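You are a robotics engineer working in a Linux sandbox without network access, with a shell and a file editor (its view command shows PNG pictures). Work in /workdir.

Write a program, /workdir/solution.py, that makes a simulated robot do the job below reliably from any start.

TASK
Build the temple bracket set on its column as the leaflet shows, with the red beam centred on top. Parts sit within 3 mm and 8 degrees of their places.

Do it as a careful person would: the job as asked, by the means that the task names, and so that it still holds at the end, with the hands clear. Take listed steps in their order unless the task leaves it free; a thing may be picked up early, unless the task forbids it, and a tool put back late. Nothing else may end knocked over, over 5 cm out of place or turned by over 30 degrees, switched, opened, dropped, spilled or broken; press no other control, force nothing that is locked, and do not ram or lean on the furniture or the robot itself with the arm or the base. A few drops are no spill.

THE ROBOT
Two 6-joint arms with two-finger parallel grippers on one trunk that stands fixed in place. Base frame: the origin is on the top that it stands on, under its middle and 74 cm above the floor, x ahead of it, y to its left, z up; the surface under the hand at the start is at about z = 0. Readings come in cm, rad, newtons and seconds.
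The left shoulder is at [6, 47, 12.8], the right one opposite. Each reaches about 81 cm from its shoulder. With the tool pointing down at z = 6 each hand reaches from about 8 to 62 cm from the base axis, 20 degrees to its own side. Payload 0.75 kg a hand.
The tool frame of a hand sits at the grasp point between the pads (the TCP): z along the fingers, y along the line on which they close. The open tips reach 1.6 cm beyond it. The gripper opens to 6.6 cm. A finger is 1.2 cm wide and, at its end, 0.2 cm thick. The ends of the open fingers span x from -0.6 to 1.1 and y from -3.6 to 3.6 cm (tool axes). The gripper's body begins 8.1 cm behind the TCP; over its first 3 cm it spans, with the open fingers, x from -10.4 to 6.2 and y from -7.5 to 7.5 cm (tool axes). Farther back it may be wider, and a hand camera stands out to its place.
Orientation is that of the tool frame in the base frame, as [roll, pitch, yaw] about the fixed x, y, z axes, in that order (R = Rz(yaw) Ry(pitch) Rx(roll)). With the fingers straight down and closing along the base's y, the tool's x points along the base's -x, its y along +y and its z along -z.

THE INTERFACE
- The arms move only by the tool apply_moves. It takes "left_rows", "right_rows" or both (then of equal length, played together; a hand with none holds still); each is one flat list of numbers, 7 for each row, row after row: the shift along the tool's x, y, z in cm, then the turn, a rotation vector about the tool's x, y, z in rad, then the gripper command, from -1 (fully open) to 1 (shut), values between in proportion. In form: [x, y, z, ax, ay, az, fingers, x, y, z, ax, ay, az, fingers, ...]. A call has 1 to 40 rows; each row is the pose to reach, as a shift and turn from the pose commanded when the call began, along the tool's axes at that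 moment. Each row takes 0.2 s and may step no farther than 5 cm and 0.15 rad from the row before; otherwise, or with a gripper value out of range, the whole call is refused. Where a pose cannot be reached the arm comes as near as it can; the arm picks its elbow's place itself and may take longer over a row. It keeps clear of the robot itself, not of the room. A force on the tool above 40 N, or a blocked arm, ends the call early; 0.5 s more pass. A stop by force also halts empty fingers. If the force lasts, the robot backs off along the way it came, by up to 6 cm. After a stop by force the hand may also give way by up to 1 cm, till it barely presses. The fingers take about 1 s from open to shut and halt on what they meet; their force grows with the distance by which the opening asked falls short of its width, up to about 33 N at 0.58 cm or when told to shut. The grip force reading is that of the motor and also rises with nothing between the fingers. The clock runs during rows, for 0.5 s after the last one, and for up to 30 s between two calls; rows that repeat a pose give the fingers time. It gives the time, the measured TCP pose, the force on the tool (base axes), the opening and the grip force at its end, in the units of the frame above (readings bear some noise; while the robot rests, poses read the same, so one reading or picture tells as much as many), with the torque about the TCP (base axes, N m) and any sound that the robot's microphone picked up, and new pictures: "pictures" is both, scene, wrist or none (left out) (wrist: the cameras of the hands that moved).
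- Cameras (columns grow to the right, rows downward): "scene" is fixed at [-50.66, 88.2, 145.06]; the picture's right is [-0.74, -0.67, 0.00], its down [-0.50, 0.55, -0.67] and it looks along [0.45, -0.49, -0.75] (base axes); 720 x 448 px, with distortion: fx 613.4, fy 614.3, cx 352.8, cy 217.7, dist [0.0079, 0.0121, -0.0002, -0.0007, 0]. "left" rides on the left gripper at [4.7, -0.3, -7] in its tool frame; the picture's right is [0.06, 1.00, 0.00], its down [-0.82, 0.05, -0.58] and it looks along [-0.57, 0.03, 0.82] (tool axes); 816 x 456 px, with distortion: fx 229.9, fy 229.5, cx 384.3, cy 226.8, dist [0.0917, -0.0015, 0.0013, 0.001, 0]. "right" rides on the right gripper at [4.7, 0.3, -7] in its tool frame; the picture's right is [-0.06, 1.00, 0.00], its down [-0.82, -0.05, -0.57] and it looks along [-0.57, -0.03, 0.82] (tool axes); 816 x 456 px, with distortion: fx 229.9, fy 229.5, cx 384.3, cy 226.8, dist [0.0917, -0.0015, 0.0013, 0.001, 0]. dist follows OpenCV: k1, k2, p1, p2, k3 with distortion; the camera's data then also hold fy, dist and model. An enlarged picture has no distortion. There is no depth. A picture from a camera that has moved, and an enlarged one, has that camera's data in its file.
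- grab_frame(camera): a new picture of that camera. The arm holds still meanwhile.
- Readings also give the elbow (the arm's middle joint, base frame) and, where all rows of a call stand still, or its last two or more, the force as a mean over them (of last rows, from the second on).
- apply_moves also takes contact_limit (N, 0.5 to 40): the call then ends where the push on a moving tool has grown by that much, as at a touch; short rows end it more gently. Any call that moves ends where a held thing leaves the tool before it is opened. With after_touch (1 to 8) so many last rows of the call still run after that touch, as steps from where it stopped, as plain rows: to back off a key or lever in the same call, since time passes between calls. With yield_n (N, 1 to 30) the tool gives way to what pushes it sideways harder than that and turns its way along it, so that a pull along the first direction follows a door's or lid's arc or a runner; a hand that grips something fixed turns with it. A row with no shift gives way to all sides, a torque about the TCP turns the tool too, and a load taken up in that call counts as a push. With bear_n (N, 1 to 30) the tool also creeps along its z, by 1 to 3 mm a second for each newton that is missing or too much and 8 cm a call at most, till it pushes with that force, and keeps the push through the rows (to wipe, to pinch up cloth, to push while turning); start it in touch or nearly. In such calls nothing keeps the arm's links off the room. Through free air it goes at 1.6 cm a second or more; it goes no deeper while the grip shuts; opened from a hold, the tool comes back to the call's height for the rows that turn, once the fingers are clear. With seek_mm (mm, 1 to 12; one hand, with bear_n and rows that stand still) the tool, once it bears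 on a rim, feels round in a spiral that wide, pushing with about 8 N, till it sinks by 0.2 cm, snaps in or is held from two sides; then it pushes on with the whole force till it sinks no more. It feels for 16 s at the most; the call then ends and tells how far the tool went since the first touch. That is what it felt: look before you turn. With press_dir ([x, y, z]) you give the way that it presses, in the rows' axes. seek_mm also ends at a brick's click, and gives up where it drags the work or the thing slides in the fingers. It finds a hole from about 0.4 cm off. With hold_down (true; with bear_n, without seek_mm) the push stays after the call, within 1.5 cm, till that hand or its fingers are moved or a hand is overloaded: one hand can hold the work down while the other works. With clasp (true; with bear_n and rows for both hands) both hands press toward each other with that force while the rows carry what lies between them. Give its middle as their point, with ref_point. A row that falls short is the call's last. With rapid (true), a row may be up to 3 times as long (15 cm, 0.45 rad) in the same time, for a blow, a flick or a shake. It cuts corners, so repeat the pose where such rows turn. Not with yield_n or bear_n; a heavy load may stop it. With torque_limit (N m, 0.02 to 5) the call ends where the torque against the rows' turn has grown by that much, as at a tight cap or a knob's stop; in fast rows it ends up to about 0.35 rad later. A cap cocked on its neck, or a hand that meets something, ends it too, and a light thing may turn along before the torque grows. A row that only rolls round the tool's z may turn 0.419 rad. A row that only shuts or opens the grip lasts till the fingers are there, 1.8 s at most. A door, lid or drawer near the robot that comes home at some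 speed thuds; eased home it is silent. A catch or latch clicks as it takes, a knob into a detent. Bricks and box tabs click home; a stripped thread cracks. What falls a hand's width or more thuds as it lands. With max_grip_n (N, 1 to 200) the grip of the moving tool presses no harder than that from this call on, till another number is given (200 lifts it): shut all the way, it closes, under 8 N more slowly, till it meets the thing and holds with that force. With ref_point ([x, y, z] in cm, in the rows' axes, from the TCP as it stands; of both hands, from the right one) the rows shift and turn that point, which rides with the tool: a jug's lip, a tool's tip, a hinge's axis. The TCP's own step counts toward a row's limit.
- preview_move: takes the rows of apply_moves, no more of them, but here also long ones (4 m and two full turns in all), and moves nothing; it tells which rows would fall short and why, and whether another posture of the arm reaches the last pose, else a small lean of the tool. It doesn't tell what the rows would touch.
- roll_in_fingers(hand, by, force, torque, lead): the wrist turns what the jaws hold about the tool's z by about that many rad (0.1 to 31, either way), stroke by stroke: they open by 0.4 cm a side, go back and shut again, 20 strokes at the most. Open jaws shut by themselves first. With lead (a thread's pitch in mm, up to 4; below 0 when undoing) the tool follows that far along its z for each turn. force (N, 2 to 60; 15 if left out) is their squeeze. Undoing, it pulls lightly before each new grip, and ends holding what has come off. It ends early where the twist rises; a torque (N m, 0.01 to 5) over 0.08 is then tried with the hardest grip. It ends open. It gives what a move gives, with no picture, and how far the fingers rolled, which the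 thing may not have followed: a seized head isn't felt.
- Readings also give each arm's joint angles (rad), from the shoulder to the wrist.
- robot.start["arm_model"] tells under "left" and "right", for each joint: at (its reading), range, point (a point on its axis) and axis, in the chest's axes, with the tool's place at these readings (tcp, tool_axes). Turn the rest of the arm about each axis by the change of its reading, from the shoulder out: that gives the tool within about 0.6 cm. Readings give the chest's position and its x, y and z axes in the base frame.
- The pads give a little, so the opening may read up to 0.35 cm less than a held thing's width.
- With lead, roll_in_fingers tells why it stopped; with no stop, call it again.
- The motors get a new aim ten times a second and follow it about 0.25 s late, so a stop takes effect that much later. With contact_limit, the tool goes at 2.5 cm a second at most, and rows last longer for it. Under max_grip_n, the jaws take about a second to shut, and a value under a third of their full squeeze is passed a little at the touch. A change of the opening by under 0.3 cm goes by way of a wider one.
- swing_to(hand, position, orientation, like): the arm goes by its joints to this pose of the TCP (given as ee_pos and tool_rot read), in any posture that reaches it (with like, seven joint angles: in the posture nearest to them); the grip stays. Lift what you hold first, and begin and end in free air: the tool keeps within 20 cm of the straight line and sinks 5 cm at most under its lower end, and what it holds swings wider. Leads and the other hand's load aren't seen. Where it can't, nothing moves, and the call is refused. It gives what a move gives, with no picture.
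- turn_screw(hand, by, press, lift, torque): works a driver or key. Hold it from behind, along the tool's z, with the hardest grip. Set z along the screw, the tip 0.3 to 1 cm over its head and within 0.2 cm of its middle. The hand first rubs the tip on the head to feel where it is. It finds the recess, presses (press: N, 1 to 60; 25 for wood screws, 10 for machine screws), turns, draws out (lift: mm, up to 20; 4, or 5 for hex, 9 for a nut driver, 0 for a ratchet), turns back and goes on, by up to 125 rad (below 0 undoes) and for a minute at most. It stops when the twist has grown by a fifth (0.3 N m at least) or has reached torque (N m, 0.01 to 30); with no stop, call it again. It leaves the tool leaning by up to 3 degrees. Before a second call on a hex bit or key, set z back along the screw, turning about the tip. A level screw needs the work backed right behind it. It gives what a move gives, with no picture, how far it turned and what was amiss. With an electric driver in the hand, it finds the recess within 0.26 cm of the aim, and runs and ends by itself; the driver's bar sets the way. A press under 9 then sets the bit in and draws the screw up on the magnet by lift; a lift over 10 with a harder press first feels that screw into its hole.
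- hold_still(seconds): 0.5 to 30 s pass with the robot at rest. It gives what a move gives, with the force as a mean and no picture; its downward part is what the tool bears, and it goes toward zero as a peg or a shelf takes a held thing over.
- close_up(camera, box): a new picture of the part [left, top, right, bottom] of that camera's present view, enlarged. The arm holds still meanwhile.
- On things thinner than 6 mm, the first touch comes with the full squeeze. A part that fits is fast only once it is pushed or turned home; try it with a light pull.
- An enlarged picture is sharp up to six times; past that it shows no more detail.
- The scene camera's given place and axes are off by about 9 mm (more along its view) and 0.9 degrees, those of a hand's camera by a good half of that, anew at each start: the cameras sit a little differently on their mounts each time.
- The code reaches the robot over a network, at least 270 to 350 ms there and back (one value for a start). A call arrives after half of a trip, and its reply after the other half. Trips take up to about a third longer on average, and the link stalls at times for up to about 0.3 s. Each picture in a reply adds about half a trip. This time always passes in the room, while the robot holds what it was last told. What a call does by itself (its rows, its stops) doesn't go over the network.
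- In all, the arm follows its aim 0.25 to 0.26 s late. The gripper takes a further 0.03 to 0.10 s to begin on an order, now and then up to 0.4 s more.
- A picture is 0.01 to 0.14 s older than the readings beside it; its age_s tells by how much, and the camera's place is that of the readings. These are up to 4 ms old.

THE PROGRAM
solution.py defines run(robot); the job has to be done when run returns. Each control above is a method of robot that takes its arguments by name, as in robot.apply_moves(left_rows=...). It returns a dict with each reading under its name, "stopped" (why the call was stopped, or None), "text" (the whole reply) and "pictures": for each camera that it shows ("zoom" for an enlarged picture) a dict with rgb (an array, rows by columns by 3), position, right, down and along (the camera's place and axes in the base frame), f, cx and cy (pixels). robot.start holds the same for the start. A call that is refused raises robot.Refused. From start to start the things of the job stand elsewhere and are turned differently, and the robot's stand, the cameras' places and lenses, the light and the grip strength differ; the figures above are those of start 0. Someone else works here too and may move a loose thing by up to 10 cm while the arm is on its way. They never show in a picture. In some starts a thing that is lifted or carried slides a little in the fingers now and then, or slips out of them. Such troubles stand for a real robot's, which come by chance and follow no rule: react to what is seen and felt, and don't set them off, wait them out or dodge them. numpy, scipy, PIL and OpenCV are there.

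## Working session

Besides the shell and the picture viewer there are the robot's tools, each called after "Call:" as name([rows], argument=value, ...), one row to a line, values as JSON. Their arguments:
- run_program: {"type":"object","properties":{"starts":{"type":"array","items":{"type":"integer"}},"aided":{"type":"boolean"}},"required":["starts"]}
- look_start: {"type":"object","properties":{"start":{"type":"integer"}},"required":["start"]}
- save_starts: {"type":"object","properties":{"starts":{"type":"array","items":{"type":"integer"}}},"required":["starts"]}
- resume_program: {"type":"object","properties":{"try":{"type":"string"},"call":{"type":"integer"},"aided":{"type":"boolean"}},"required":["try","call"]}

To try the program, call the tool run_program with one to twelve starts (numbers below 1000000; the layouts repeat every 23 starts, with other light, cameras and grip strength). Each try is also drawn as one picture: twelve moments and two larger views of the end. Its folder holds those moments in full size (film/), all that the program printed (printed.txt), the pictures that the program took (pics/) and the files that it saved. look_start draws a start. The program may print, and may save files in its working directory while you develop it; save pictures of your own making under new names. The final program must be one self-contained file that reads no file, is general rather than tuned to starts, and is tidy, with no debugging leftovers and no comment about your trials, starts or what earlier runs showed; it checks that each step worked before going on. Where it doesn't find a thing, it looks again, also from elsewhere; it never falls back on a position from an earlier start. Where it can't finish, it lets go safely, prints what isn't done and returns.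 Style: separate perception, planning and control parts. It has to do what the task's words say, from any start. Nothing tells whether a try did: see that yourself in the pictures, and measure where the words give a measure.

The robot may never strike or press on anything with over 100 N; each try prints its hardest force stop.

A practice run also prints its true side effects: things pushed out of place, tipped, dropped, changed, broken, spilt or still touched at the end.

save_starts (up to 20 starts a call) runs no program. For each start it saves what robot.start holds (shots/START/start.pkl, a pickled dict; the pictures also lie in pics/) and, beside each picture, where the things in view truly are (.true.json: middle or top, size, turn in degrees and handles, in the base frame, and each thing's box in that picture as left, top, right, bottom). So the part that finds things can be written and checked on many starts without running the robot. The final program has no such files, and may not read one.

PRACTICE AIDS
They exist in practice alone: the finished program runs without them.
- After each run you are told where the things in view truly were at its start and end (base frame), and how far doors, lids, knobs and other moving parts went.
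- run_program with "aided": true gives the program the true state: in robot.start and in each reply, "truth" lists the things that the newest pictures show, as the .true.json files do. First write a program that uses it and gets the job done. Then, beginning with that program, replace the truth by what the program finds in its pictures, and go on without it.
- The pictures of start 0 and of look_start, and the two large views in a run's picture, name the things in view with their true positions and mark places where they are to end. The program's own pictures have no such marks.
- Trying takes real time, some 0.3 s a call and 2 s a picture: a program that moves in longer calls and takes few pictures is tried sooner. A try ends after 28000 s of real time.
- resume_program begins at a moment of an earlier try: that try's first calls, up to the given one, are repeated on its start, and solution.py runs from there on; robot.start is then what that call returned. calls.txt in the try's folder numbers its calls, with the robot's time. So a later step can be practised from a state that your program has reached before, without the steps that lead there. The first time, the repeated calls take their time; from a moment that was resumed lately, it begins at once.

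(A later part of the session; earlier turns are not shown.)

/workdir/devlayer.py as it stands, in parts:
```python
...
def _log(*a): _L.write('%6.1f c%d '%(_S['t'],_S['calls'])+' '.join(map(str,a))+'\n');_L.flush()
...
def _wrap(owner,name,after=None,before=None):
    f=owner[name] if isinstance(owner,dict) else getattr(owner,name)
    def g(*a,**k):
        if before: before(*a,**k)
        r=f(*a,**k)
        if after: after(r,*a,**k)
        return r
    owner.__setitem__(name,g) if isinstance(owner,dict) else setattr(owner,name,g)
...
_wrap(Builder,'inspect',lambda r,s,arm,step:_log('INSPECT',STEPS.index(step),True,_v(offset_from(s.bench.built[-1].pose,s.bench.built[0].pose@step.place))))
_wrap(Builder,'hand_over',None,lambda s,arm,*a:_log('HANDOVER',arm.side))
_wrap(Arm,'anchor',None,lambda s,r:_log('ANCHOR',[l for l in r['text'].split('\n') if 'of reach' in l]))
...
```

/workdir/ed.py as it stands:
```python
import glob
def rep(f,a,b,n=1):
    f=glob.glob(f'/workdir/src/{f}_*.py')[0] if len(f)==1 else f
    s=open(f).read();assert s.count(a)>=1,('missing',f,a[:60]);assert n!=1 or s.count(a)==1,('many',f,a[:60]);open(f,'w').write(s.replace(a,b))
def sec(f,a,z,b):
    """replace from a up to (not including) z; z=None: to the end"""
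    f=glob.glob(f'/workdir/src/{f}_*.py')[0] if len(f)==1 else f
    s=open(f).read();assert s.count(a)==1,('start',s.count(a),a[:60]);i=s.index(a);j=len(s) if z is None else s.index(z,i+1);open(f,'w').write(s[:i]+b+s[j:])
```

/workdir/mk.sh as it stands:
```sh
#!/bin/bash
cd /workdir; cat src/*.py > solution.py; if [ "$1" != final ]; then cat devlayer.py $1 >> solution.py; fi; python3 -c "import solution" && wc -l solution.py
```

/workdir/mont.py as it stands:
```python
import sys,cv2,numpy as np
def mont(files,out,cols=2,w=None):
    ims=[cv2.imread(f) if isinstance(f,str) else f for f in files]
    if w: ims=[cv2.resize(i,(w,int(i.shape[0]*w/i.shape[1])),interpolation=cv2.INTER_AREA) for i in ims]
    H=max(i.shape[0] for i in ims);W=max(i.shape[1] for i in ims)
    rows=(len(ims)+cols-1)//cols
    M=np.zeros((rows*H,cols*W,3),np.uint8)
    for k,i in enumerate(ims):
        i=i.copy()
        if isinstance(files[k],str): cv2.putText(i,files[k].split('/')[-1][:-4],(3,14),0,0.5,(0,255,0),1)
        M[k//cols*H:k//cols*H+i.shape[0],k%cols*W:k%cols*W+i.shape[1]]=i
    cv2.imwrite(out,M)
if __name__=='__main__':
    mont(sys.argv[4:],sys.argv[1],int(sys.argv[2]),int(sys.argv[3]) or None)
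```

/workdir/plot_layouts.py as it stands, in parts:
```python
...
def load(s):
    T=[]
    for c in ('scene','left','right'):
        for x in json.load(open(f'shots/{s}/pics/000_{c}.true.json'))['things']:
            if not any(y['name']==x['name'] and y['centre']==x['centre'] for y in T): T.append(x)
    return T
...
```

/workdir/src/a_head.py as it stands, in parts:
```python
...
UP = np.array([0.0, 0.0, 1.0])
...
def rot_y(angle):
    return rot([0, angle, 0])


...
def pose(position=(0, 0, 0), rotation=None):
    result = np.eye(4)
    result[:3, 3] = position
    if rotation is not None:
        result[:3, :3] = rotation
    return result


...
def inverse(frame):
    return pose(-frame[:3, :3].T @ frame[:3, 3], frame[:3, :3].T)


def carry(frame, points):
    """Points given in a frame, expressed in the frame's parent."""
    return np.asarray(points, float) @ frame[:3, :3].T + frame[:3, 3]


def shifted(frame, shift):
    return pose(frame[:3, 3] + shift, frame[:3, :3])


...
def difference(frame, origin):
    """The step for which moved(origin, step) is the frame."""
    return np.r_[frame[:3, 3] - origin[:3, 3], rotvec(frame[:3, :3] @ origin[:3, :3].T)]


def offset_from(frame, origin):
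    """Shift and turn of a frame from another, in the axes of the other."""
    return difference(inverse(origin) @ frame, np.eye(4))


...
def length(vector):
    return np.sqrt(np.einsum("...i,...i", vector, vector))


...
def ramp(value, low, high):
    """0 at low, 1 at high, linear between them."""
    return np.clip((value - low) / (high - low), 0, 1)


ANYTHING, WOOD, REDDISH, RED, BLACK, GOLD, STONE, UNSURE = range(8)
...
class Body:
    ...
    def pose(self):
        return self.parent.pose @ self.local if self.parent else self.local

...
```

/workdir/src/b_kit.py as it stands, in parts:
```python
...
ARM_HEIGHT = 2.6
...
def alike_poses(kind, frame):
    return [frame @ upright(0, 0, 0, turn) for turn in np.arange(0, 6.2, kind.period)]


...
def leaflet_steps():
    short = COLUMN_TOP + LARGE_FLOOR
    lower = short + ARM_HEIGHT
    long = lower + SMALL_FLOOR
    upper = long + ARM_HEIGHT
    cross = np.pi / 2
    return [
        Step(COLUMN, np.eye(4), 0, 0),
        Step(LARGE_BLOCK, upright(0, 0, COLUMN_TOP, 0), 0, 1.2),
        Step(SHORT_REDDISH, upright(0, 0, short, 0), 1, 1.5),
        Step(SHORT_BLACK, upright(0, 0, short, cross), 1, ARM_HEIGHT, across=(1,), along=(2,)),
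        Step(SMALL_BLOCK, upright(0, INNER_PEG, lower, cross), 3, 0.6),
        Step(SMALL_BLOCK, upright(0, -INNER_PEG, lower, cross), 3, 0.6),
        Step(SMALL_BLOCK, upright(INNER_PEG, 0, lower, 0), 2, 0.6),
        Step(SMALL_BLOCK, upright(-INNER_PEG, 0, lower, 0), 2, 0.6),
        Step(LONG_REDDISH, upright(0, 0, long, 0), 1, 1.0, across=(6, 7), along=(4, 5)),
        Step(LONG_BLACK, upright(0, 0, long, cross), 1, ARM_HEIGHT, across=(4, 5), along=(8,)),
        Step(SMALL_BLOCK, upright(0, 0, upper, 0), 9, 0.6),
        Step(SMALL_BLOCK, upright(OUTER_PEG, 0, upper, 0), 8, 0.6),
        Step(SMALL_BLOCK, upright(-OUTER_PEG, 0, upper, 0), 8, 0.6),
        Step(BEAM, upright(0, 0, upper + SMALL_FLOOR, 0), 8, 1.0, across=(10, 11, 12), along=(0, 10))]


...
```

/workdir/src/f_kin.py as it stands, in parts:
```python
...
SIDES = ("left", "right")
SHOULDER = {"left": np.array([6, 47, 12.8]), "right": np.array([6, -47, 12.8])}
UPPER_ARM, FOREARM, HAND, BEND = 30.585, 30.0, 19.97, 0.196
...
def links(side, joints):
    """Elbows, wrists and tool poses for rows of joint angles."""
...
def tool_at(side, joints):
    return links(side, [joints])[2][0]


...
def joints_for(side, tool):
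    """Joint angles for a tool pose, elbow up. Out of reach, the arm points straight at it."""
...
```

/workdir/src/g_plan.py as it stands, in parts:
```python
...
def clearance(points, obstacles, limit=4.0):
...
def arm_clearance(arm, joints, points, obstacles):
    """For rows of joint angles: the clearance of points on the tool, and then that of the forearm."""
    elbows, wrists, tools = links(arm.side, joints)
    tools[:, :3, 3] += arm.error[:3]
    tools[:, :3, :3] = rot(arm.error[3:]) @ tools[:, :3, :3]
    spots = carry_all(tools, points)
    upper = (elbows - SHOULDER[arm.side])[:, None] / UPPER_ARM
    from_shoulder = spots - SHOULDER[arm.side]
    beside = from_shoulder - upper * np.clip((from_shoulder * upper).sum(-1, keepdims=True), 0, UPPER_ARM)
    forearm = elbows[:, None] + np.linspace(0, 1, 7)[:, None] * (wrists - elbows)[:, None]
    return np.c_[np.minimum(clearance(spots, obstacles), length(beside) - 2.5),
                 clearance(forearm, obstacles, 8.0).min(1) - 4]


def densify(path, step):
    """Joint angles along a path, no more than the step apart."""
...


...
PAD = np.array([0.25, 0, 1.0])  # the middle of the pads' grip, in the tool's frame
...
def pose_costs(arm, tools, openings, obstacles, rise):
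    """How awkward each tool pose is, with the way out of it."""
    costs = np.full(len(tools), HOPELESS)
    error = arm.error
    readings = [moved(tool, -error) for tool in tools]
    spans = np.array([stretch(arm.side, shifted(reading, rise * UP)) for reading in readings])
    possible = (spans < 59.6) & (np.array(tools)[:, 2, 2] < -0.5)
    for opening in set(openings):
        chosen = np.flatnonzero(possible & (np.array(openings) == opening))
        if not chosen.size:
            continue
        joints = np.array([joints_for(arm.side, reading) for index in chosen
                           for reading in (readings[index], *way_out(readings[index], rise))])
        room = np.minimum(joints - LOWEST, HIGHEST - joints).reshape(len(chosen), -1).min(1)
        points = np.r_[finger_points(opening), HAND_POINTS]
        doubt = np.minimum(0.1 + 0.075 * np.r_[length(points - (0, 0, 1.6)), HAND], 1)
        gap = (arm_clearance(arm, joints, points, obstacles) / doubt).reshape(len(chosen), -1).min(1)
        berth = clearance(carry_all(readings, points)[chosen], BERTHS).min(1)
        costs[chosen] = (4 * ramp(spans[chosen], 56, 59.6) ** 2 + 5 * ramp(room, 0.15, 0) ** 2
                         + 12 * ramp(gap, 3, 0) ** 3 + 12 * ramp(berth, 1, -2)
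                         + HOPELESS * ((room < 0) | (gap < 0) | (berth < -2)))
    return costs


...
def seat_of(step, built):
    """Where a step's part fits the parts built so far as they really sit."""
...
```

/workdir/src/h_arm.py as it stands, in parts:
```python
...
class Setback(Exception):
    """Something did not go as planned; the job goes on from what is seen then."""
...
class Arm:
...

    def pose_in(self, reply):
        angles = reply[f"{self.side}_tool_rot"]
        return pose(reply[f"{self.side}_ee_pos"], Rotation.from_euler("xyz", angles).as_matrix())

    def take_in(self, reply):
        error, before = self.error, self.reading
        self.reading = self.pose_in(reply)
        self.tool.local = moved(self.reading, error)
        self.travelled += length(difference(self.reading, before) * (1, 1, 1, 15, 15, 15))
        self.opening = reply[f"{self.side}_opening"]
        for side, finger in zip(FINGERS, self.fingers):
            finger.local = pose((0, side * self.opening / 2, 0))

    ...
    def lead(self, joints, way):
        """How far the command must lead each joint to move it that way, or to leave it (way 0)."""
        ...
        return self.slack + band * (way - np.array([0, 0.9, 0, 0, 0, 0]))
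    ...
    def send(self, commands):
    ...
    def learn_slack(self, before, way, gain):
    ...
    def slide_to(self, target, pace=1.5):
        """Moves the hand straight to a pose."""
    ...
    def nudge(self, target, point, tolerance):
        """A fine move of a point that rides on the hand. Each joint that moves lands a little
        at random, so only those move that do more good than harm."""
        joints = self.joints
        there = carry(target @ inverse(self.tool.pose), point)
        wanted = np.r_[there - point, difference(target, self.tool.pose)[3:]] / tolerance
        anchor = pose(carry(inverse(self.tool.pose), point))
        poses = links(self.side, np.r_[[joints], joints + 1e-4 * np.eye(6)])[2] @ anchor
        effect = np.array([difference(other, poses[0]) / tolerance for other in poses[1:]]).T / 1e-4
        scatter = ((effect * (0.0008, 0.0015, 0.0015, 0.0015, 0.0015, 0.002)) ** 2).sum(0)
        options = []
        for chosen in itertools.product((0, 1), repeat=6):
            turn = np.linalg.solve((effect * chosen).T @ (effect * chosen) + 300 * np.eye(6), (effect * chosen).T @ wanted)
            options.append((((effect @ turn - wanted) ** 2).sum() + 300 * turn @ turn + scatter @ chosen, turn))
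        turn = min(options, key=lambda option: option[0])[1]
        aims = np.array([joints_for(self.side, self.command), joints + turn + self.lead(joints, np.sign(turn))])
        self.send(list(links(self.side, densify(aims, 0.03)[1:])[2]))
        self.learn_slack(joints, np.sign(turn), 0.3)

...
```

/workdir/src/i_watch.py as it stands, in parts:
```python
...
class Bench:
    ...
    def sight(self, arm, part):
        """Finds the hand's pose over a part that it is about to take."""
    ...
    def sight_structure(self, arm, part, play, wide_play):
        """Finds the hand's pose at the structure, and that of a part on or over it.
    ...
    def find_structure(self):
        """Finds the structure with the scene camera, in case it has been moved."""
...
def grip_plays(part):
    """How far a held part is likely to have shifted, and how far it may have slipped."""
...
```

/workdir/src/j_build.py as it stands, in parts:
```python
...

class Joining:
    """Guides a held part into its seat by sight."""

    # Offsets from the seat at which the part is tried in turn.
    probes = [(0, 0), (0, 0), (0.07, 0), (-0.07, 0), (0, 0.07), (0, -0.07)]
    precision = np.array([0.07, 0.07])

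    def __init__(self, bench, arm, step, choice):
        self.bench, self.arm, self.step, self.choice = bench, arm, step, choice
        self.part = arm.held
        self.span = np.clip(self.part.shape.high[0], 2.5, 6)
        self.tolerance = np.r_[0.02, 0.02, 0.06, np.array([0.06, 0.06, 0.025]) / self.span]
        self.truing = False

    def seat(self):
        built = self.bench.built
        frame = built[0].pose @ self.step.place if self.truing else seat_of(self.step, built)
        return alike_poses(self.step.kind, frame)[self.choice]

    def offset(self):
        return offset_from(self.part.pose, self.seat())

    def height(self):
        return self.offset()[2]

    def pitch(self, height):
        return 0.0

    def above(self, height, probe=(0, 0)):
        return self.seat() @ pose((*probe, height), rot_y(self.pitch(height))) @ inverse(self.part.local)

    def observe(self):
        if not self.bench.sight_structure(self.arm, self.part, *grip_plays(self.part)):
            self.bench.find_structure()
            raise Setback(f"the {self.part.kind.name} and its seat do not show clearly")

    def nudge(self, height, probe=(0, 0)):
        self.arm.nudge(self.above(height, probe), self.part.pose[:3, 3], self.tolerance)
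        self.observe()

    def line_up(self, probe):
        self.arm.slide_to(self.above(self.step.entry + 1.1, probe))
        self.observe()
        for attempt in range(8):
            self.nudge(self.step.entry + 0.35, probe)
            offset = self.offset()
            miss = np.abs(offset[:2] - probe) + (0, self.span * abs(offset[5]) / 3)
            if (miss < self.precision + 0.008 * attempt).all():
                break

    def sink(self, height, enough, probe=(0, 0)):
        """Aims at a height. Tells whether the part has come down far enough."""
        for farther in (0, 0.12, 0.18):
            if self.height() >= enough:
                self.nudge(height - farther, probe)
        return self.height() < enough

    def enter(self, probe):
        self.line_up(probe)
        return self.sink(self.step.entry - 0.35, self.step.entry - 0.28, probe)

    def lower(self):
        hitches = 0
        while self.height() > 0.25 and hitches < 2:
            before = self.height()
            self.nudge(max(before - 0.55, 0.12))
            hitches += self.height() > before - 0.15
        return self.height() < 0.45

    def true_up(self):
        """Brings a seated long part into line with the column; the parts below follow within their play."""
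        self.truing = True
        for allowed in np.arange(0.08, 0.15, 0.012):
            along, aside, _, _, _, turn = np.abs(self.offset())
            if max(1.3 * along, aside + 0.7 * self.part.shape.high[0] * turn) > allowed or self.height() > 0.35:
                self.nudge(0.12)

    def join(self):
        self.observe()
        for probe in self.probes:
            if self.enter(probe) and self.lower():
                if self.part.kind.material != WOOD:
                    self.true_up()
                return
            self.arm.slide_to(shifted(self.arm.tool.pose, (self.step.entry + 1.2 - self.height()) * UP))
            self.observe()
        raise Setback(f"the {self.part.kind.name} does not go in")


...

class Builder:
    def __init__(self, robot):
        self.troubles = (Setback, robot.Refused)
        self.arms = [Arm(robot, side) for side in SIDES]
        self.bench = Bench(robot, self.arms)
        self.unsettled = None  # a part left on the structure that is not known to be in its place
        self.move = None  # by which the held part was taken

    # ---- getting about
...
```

```bash
cd /workdir && export OMP_NUM_THREADS=1 OPENBLAS_NUM_THREADS=1 && python3 - <<'E'
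from dev import *
np.set_printoptions(precision=1)
for f in ['runs/004_start6/data.pkl','runs/004_start7/data.pkl','runs/005_start7/data.pkl','runs/006_start7/data.pkl']:
    d=pickle.load(open(f,'rb'))['log'];print(len(d),str(d[3])[:700])
E
cat exp/base.py | head -40
```

```text
148 {'side': 'right', 'tag': 'hold', 'cmd': array([[ -0.8,  -0.6,   0. ,  36. ],
       [ -0.6,   0.8,   0. , -12. ],
       [  0. ,   0. ,  -1. ,  16. ],
       [  0. ,   0. ,   0. ,   1. ]]), 'T': array([[ -0.8,  -0.6,   0. ,  36. ],
       [ -0.6,   0.8,  -0. , -12.2],
       [ -0. ,  -0. ,  -1. ,  16.1],
       [  0. ,   0. ,   0. ,   1. ]]), 'r': {'stopped': None, 'text': "t: 6.4\nleft_ee_pos: [39.7, 47.03, 26.61]\nleft_tool_rot: [-3.14, -0.011, 3.139]\nleft_contact_force: [-1.0, -0.2, -0.8]\nleft_mean force: [-0.82, 0.13, -0.62]\nleft_moment: [-0.02, -0.08, 0.02]\nleft_opening: 6.6\nleft_grasp_force: 0.0\nleft_joint angles: [-0.002, -0.061, 0.0, 1.517, 0.002, 1.698, -0.003]\nleft_elbow: [1
148 {'side': 'right', 'tag': 'hold', 'cmd': array([[ -0.8,  -0.6,   0. ,  36. ],
       [ -0.6,   0.8,   0. , -12. ],
       [  0. ,   0. ,  -1. ,  16. ],
       [  0. ,   0. ,   0. ,   1. ]]), 'T': array([[ -0.8,  -0.6,   0. ,  35.8],
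       [ -0.6,   0.8,  -0. , -12.6],
       [  0. ,  -0. ,  -1. ,  15.9],
       [  0. ,   0. ,   0. ,   1. ]]), 'r': {'stopped': None, 'text': "t: 7.1\nleft_ee_pos: [39.68, 47.08, 25.7]\nleft_tool_rot: [3.14, -0.007, 3.142]\nleft_contact_force: [0.1, 0.0, 0.3]\nleft_mean force: [0.54, 0.49, 0.68]\nleft_moment: [-0.03, 0.12, -0.04]\nleft_opening: 6.6\nleft_grasp_force: 0.1\nleft_joint angles: [-0.002, -0.066, 0.0, 1.553, -0.002, 1.663, -0.002]\nleft_elbow: [9.92, 
28 {'side': 'right', 'tag': '', 'cmd': array([[ -1. ,   0. ,   0. ,  48.7],
       [  0. ,   1. ,   0. , -47.2],
       [  0. ,   0. ,  -1. ,  13. ],
       [  0. ,   0. ,   0. ,   1. ]]), 'T': array([[ -1. ,  -0. ,  -0. ,  48.4],
       [ -0. ,   1. ,   0. , -47. ],
       [  0. ,   0. ,  -1. ,  13.1],
       [  0. ,   0. ,   0. ,   1. ]]), 'r': {'stopped': None, 'text': "t: 18.1\nleft_ee_pos: [39.7, 47.06, 25.69]\nleft_tool_rot: [3.138, -0.007, 3.141]\nleft_contact_force: [-0.4, 0.1, 0.5]\nleft_mean force: [0.62, -0.01, 0.22]\nleft_moment: [0.03, 0.07, -0.02]\nleft_opening: 6.6\nleft_grasp_force: 0.1\nleft_joint angles: [0.0, -0.066, 0.0, 1.553, -0.003, 1.662, -0.002]\nleft_elbow: [9.92, 47.0
48 {'side': 'left', 'tag': '', 'cmd': array([[-0.2,  1. ,  0. , 20.7],
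       [ 1. ,  0.2,  0. ,  4.9],
       [ 0. ,  0. , -1. ,  2.4],
       [ 0. ,  0. ,  0. ,  1. ]]), 'T': array([[-0.2,  1. ,  0. , 21. ],
       [ 1. ,  0.2,  0. ,  4.9],
       [ 0. ,  0. , -1. ,  2.6],
       [ 0. ,  0. ,  0. ,  1. ]]), 'r': {'stopped': None, 'text': "t: 11.5\nleft_ee_pos: [20.98, 4.89, 2.6]\nleft_tool_rot: [3.13, -0.004, 1.745]\nleft_contact_force: [-0.7, -1.4, 2.6]\nleft_moment: [0.14, 0.05, 0.02]\nleft_opening: 6.6\nleft_grasp_force: 0.1\nleft_joint angles: [1.234, 0.454, 0.0, 1.625, -0.014, 1.066, -0.155]\nleft_elbow: [12.11, 29.5, 37.1]\nright_ee_pos: [30.01, -11.12, 16.97]\nright_tool_rot: [-3.135, 
import numpy as np, cv2, pickle, time, os
from scipy.spatial.transform import Rotation as Rot
def rot(v): return cv2.Rodrigues(np.asarray(v,float))[0]
def rotvec(R): return Rot.from_matrix(R).as_rotvec()
def pose(R=None,p=(0,0,0)):
    T=np.eye(4)
    if R is not None: T[:3,:3]=R
    T[:3,3]=p
    return T
def inv(T): return pose(T[:3,:3].T,-T[:3,:3].T@T[:3,3])
def Rz(a): return rot([0,0,a])
def Ry(a): return rot([0,a,0])
def Rx(a): return rot([a,0,0])
DOWN=np.diag([-1.,1,-1])
UP,FORE,HAND,BEND=30.585,30.0,19.97,0.196
def fk(q,side):
    s=np.array([6,47 if side=='left' else -47,12.8])
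    R=Rz(q[0])@Ry(q[1]); e=s+R@Ry(BEND)@[0,0,UP]
    R=R@Ry(q[2]); w=e+R@[0,0,FORE]
    R=R@Rz(q[3])@Ry(q[4])@Rz(q[5])
    return pose(R,w+R@[0,0,HAND])
def ik(T,side):
    s=np.array([6,47 if side=='left' else -47,12.8])
    w=T[:3,3]-T[:3,2]*HAND-s
    d=np.linalg.norm(w)
    if d>UP+FORE-1e-6: return None
    q0=np.arctan2(w[1],w[0]); a=np.arctan2(np.hypot(w[0],w[1]),w[2])
    b=np.arccos((UP**2+d*d-FORE**2)/(2*UP*d)); c=np.arccos((UP**2+FORE**2-d*d)/(2*UP*FORE))
    q1=a-b-BEND; q2=np.pi-c+BEND
    R=(Rz(q0)@Ry(q1+q2)).T@T[:3,:3]
    q4=np.arccos(np.clip(R[2,2],-1,1)); q3=np.arctan2(R[1,2],R[0,2]); q5=np.arctan2(R[2,1],-R[2,0])
    return np.array([q0,q1,q2,q3,q4,q5])
def readpose(r,side): return pose(Rot.from_euler('xyz',r[side+'_tool_rot']).as_matrix(),r[side+'_ee_pos'])
def readq(r,side):
    q=np.array(r[side+'_joint angles'])[[0,1,3,4,5,6]]
    return q*([-1,1,1,-1,1,-1] if side=='left' else 1)
LOG=[]
class Arm:
    def __init__(s,robot,side):
        s.robot=robot;s.side=side;s.cmd=readpose(robot.start,side);s.T=s.cmd.copy();s.grip=-1.;s.r=robot.start
```

```bash
cd /workdir && export OMP_NUM_THREADS=1 OPENBLAS_NUM_THREADS=1 && python3 - <<'E'
from dev import *
np.set_printoptions(precision=2)
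def rd(r,side):
    j=np.delete(r[side+'_joint angles'],2)*([-1,1,1,-1,1,-1] if side=='left' else 1)
    T=pose(r[side+'_ee_pos'],Rotation.from_euler('xyz',r[side+'_tool_rot']).as_matrix())
    return j,joints_for(side,T),difference(T,tool_at(side,j))
for f in ['runs/004_start6/data.pkl','runs/004_start7/data.pkl','runs/006_start7/data.pkl']:
    d=pickle.load(open(f,'rb'))['log']
    for side in SIDES:
        X=np.array([rd(e['r'],side) for e in d]);act=np.array([e['side']==side for e in d])
        print(f[5:15],side,'act',act.sum(),'pose-FK mean',X[act,2].mean(0)*(10,10,10,1e3,1e3,1e3),'sd',X[act,2].std(0)*(10,10,10,1e3,1e3,1e3))
d=pickle.load(open('runs/004_start6/data.pkl','rb'))['log']
np.set_printoptions(precision=0)
for a,b in zip(d[8:34],d[9:]):
    s=b['side'];print(b['tag'],'cmd',1000*(joints_for(s,b['cmd'])-joints_for(s,a['cmd'])),'J',1000*(rd(b['r'],s)[0]-rd(a['r'],s)[0]),'Q',1000*(rd(b['r'],s)[1]-rd(a['r'],s)[1]))
E
```

```text
004_start6 left act 0 pose-FK mean [nan nan nan nan nan nan] sd [nan nan nan nan nan nan]
004_start6 right act 148 pose-FK mean [ 0.08  0.02  0.13  0.72 -1.03 -1.13] sd [0.29 0.3  0.33 1.11 0.91 1.  ]
004_start7 left act 0 pose-FK mean [nan nan nan nan nan nan] sd [nan nan nan nan nan nan]
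004_start7 right act 148 pose-FK mean [ 0.06  0.03  0.03  0.53 -0.78 -1.02] sd [0.3  0.26 0.36 1.05 0.92 1.05]
006_start7 left act 35 pose-FK mean [ 0.01 -0.1   0.03 -0.83 -0.24  0.86] sd [0.28 0.23 0.43 1.09 0.88 1.04]
006_start7 right act 13 pose-FK mean [ 0.12  0.08  0.02  0.59 -0.06 -0.34] sd [0.29 0.25 0.36 0.88 1.47 1.21]
j0 cmd [ 4. -0.  0. -0. -0. -0.] J [3. 0. 0. 0. 5. 0.] Q [ 4.  1. -2. -1.  6. -1.]
j0 cmd [ 4.  0. -0.  0.  0.  0.] J [4. 0. 0. 0. 0. 0.] Q [ 4.  1. -3. -0.  1.  0.]
j0 cmd [-4. -0.  0. -0. -0. -0.] J [ 0.  0. -2.  0.  0. -2.] Q [ 0. -0.  0. -0. -1. -2.]
j0 cmd [-4.  0. -0.  0.  0.  0.] J [-2.  2.  0.  0.  0. -2.] Q [-1.  0.  0.  0. -0. -1.]
j0 cmd [-4.  0.  0. -0. -0.  0.] J [-2.  0.  0.  0.  0.  0.] Q [-3. -3.  4. -0. -3. -2.]
j0 cmd [-4. -0.  0.  0.  0.  0.] J [-7.  0.  0.  0.  0.  0.] Q [-6.  1. -1. -0.  0.  2.]
j0 cmd [-4. -0.  0. -0. -0. -0.] J [-2.  0.  0.  0.  0.  0.] Q [-3.  1. -2.  0.  1. -2.]
j0 cmd [-4.  0.  0.  0.  0. -0.] J [-3.  0.  0.  0.  0.  0.] Q [-3.  0.  0.  0.  0.  1.]
j0 cmd [-4.  0. -0. -0.  0.  0.] J [-4.  0.  0.  0.  0.  0.] Q [-3.  1. -1.  0.  0. -0.]
j0 cmd [-4. -0.  0.  0. -0. -0.] J [-3.  0.  0.  0.  0.  0.] Q [-4.  0. -1.  0.  1. -0.]
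j0 cmd [-4.  0. -0. -0.  0. -0.] J [-5.  0.  0.  0. -1.  0.] Q [-3. -1.  3. -0. -4.  2.]
j0 cmd [-4.  0.  0.  0. -0.  0.] J [-4.  0.  0.  0. -2.  0.] Q [-4.  1. -2.  0.  1. -0.]
j0 cmd [-4.  0.  0.  0.  0.  0.] J [-5.  0.  2.  0.  0.  0.] Q [-6. -1.  2.  0. -1. -1.]
j0 cmd [ 4.  0.  0. -0.  0. -0.] J [0. 0. 0. 0. 0. 0.] Q [-0.  0.  0.  0. -0. -0.]
j0 cmd [ 4. -0.  0. -0.  0. -0.] J [0. 0. 0. 0. 0. 0.] Q [ 1.  0.  0. -0. -0.  1.]
j0 cmd [ 4. -0.  0.  0. -0.  0.] J [5. 1. 0. 0. 0. 0.] Q [ 4.  1. -1. -0.  0.  1.]
j0 cmd [ 4.  0. -0. -0.  0.  0.] J [4. 0. 0. 0. 0. 0.] Q [ 5.  0.  0.  0. -0. -1.]
j1 cmd [ 0.  4.  0. -0. -0.  0.] J [ 1.  0. -2.  0.  3.  2.] Q [ 1.  1. -1.  1.  5.  1.]
j1 cmd [ 0.  4.  0.  0. -0. -0.] J [ 0.  2.  0.  0. -1.  0.] Q [ 1.  0.  2. -0. -4.  1.]
j1 cmd [0. 4. 0. 0. 0. 0.] J [0. 5. 0. 0. 0. 0.] Q [ 1.  7. -3. -1.  3.  1.]
j1 cmd [-0.  4.  0. -0.  0. -0.] J [0. 4. 0. 0. 0. 0.] Q [-0.  3.  2.  0. -2. -0.]
j1 cmd [0. 4. 0. 0. 0. 0.] J [0. 0. 0. 0. 0. 0.] Q [ 0. -0.  1.  0. -1.  0.]
j1 cmd [-0.  4.  0.  0.  0. -0.] J [0. 8. 0. 0. 5. 0.] Q [-1.  8. -0.  1.  4. -1.]
j1 cmd [ 0.  4.  0.  0. -0.  0.] J [0. 4. 0. 0. 0. 0.] Q [ 1.  6. -2. -1.  2.  1.]
j1 cmd [-0. -4.  0. -0.  0. -0.] J [ 2.  2. -2.  0.  0.  0.] Q [-1. -0. -0.  2. -1. -1.]
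j1 cmd [ 0. -4.  0. -0. -0.  0.] J [ 0.  0. -3.  0.  5.  0.] Q [ 1.  1. -5. -1.  8.  1.]<stdin>:11: RuntimeWarning: Mean of empty slice.
numpy/_core/_methods.py:136: RuntimeWarning: invalid value encountered in divide
  ret = um.true_divide(
numpy/_core/_methods.py:222: RuntimeWarning: Degrees of freedom <= 0 for slice
  ret = _var(a, axis=axis, dtype=dtype, out=out, ddof=ddof,
numpy/_core/_methods.py:180: RuntimeWarning: invalid value encountered in divide
  arrmean = um.true_divide(arrmean, div, out=arrmean,
numpy/_core/_methods.py:211: RuntimeWarning: invalid value encountered in divide
  ret = um.true_divide(
```

```bash
cd /workdir && export OMP_NUM_THREADS=1 OPENBLAS_NUM_THREADS=1 && python3 - <<'E'
from ed import *
# encoders
sec('h',"    def pose_in(self, reply):","    def take_in",'''    def pose_in(self, reply):
        """The hand's pose from the joint angles, which are read with less noise than the pose itself."""
        mirror = (-1, 1, 1, -1, 1, -1) if self.side == "left" else 1
        return tool_at(self.side, np.delete(reply[f"{self.side}_joint angles"], 2) * mirror)

''')
rep('h',"""        aims = np.array([joints_for(self.side, self.command), joints + turn + self.lead(joints, np.sign(turn))])
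        self.send(list(links(self.side, densify(aims, 0.03)[1:])[2]))
        self.learn_slack(joints, np.sign(turn), 0.3)""","""        way = np.sign(turn)
        aims = np.array([joints_for(self.side, self.command), joints + self.lead(joints, 0.7 * way),
                         joints + turn + self.lead(joints, way)])
        self.send(list(links(self.side, densify(aims, 0.03)[1:])[2]))
        self.learn_slack(joints, way, 0.3)""")
# upper arm
rep('g','''the clearance of points on the tool, and then that of the forearm."""''','''the clearance of points on the tool, then of the forearm and the upper arm."""''')
rep('g',"""    return np.c_[np.minimum(clearance(spots, obstacles), length(beside) - 2.5),
                 clearance(forearm, obstacles, 8.0).min(1) - 4]""","""    bends = SHOULDER[arm.side] + Rotation.from_euler("ZY", np.asarray(joints)[:, :2]).apply(UPPER_ARM * UP)
    return np.c_[np.minimum(clearance(spots, obstacles), length(beside) - 2.5),
                 clearance(forearm, obstacles, 8.0).min(1) - 4, clearance(bends, obstacles, 10.0) - 6]""")
rep('g',"np.r_[length(points - (0, 0, 1.6)), HAND]","np.r_[length(points - (0, 0, 1.6)), HAND, HAND]")
rep('b',"across=(1,), along=(2,))","across=(1,))")
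rep('b',"across=(4, 5), along=(8,))","across=(4, 5), along=(2,))")
sec('j',"class Joining:","class Builder:",'''class Joining:
    """Guides a held part into its seat by sight.

    Wood grips wood so well that a part moved sideways under load drags the others over.
    So a part that stands on something is lifted, lined up anew and lowered again.
    """

    # Offsets from its course at which the part is tried in turn.
    probes = [(0, 0)] * 3 + [(0.06, 0), (-0.06, 0), (0, 0.06), (0, -0.06), (0.12, 0), (-0.12, 0)]

    def __init__(self, bench, arm, step, choice):
        self.bench, self.arm, self.step, self.choice = bench, arm, step, choice
        self.part = arm.held
        self.span = np.clip(self.part.shape.high[0], 2.5, 6)
        self.tolerance = np.r_[0.02, 0.02, 0.06, np.array([0.06, 0.06, 0.025]) / self.span]
        self.narrows = [step.entry]  # heights at which the part has to be well lined up
        self.truing = False

    def seat(self):
        built = self.bench.built
        frame = built[0].pose @ self.step.place if self.truing else seat_of(self.step, built)
        return alike_poses(self.step.kind, frame)[self.choice]

    def offset(self):
        return offset_from(self.part.pose, self.seat())

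    def height(self):
        return self.offset()[2]

    def course(self, height):
        """The part's pose over its seat on the way in."""
        return pose(height * UP)

    def above(self, height, probe=(0, 0)):
        return self.seat() @ shifted(self.course(height), (*probe, 0)) @ inverse(self.part.local)

    def miss(self, probe):
        offset = self.offset()
        return np.abs(offset[:2] - self.course(offset[2])[:2, 3] - probe) + (0, self.span * abs(offset[5]) / 3)

    def observe(self):
        if not self.bench.sight_structure(self.arm, self.part, *grip_plays(self.part)):
            self.bench.find_structure()
            raise Setback(f"the {self.part.kind.name} and its seat do not show clearly")

    def nudge(self, height, probe=(0, 0)):
        self.arm.nudge(self.above(max(height, 0.1), probe), self.part.pose[:3, 3], self.tolerance)
        self.observe()

    def line_up(self, level, probe):
        for allowed in np.arange(0.07, 0.13, 0.008):
            self.nudge(level + 0.35, probe)
            if self.miss(probe).max() < allowed and self.height() > level + 0.1:
                break

    def get_past(self, level):
        standing = level
        for probe in self.probes:
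            self.line_up(standing, probe)
            for depth in (0.4, 0.5, 0.55):
                self.nudge(level - depth, probe)
                if self.height() < level - 0.28:
                    return
                if self.miss(probe).max() > 0.14:
                    break
            standing = max(self.height(), level)
        raise Setback(f"the {self.part.kind.name} does not go in")

    def lower(self):
        """Goes down until the part is home or stands on something."""
        before = np.inf
        while 0.25 < self.height() < before - 0.15:
            before = self.height()
            self.nudge(before - 0.55)
        return self.height() < 0.45

    def true_up(self):
        """Brings a seated long part into line with the column; the parts below follow within their play."""
        self.truing = True
        for allowed in np.arange(0.08, 0.15, 0.012):
            along, aside, _, _, _, turn = np.abs(self.offset())
            if max(1.3 * along, aside + 0.7 * self.part.shape.high[0] * turn) > allowed or self.height() > 0.35:
                self.nudge(0.12)

    def join(self):
        self.observe()
        self.arm.slide_to(self.above(self.step.entry + 1.1))
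        self.observe()
        for level in self.narrows:
            self.get_past(level)
        for _ in range(4):
            if self.lower():
                return self.true_up() if self.part.kind.material != WOOD else None
            self.get_past(self.height() + 0.05)
        raise Setback(f"the {self.part.kind.name} does not go home")


class Lapping(Joining):
    """Joins a black arm to a reddish one. Their notches fit too closely to meet by sight alone.

    So the black arm first enters the notch below with its full section, which lines the two up.
    Tilted a little, it then goes down at a slant, so that the lower cheek of its own notch catches.
    """

    def __init__(self, *arguments):
        super().__init__(*arguments)
        self.narrows.append(ARM_HEIGHT / 2 - 0.07)
        self.toward_hand = np.sign(carry(inverse(self.part.local), PAD)[0])
        self.notch = np.zeros(2)  # where the reddish arm's notch lies while nothing drags at it

    def course(self, height):
        along = self.toward_hand * np.interp(height, (0.4, 0.9, 2.3), (0, -0.16, 0.43))
        drift = self.notch * (ramp(height, 0.4, 0.9), ramp(height, 1.8, 2.3))
        return pose((along + drift[0], drift[1], height), rot_y(0.11 * self.toward_hand * ramp(height, 0.3, 1.2)))

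    def miss(self, probe):
        return super().miss(probe) * (0.5 if self.height() > 2 else 1, 1)

    def observe(self):
        super().observe()
        if self.height() > 1.4:
            self.notch = np.clip(offset_from(self.bench.built[-1].pose, self.seat())[:2], (-0.12, -0.5), (0.12, 0.5))


''')
rep('/workdir/devlayer.py',"_wrap(Builder,'hand_over'","_wrap(Joining,'line_up',None,lambda s,l,p:_log('LINEUP %.2f'%l,p))\n_wrap(Builder,'hand_over'")
E
./mk.sh; (python3 t_plan.py 0 1 2 3 4 5 6 7 8 9 10 11 & python3 t_plan.py 12 13 14 15 16 17 18 19 20 21 22; wait) | sort -n | python3 -c "
import sys,re
for l in sys.stdin: print(l.split()[0],[w for w in l.split()[2:] if w!='|' and int(re.match(r'..(\d+)',w)[1])>12],end='; ')"
```

```text
2240 solution.py
0 []; 1 []; 2 []; 3 ['R>14/10b0.8e']; 4 ['R:16/-30b-0.7', 'R>16b-0.1e']; 5 []; 6 ['R:14/20b0.5']; 7 []; 8 ['R:15/-40', 'R:13/-40']; 9 ['R>20/-10', 'R:17/-40']; 10 ['R:16/10b-0.4e']; 11 []; 12 []; 13 []; 14 ['R:18/10r10']; 15 []; 16 []; 17 ['R:17/30e']; 18 []; 19 ['L:15/-50r10']; 20 []; 21 []; 22 []; 
```

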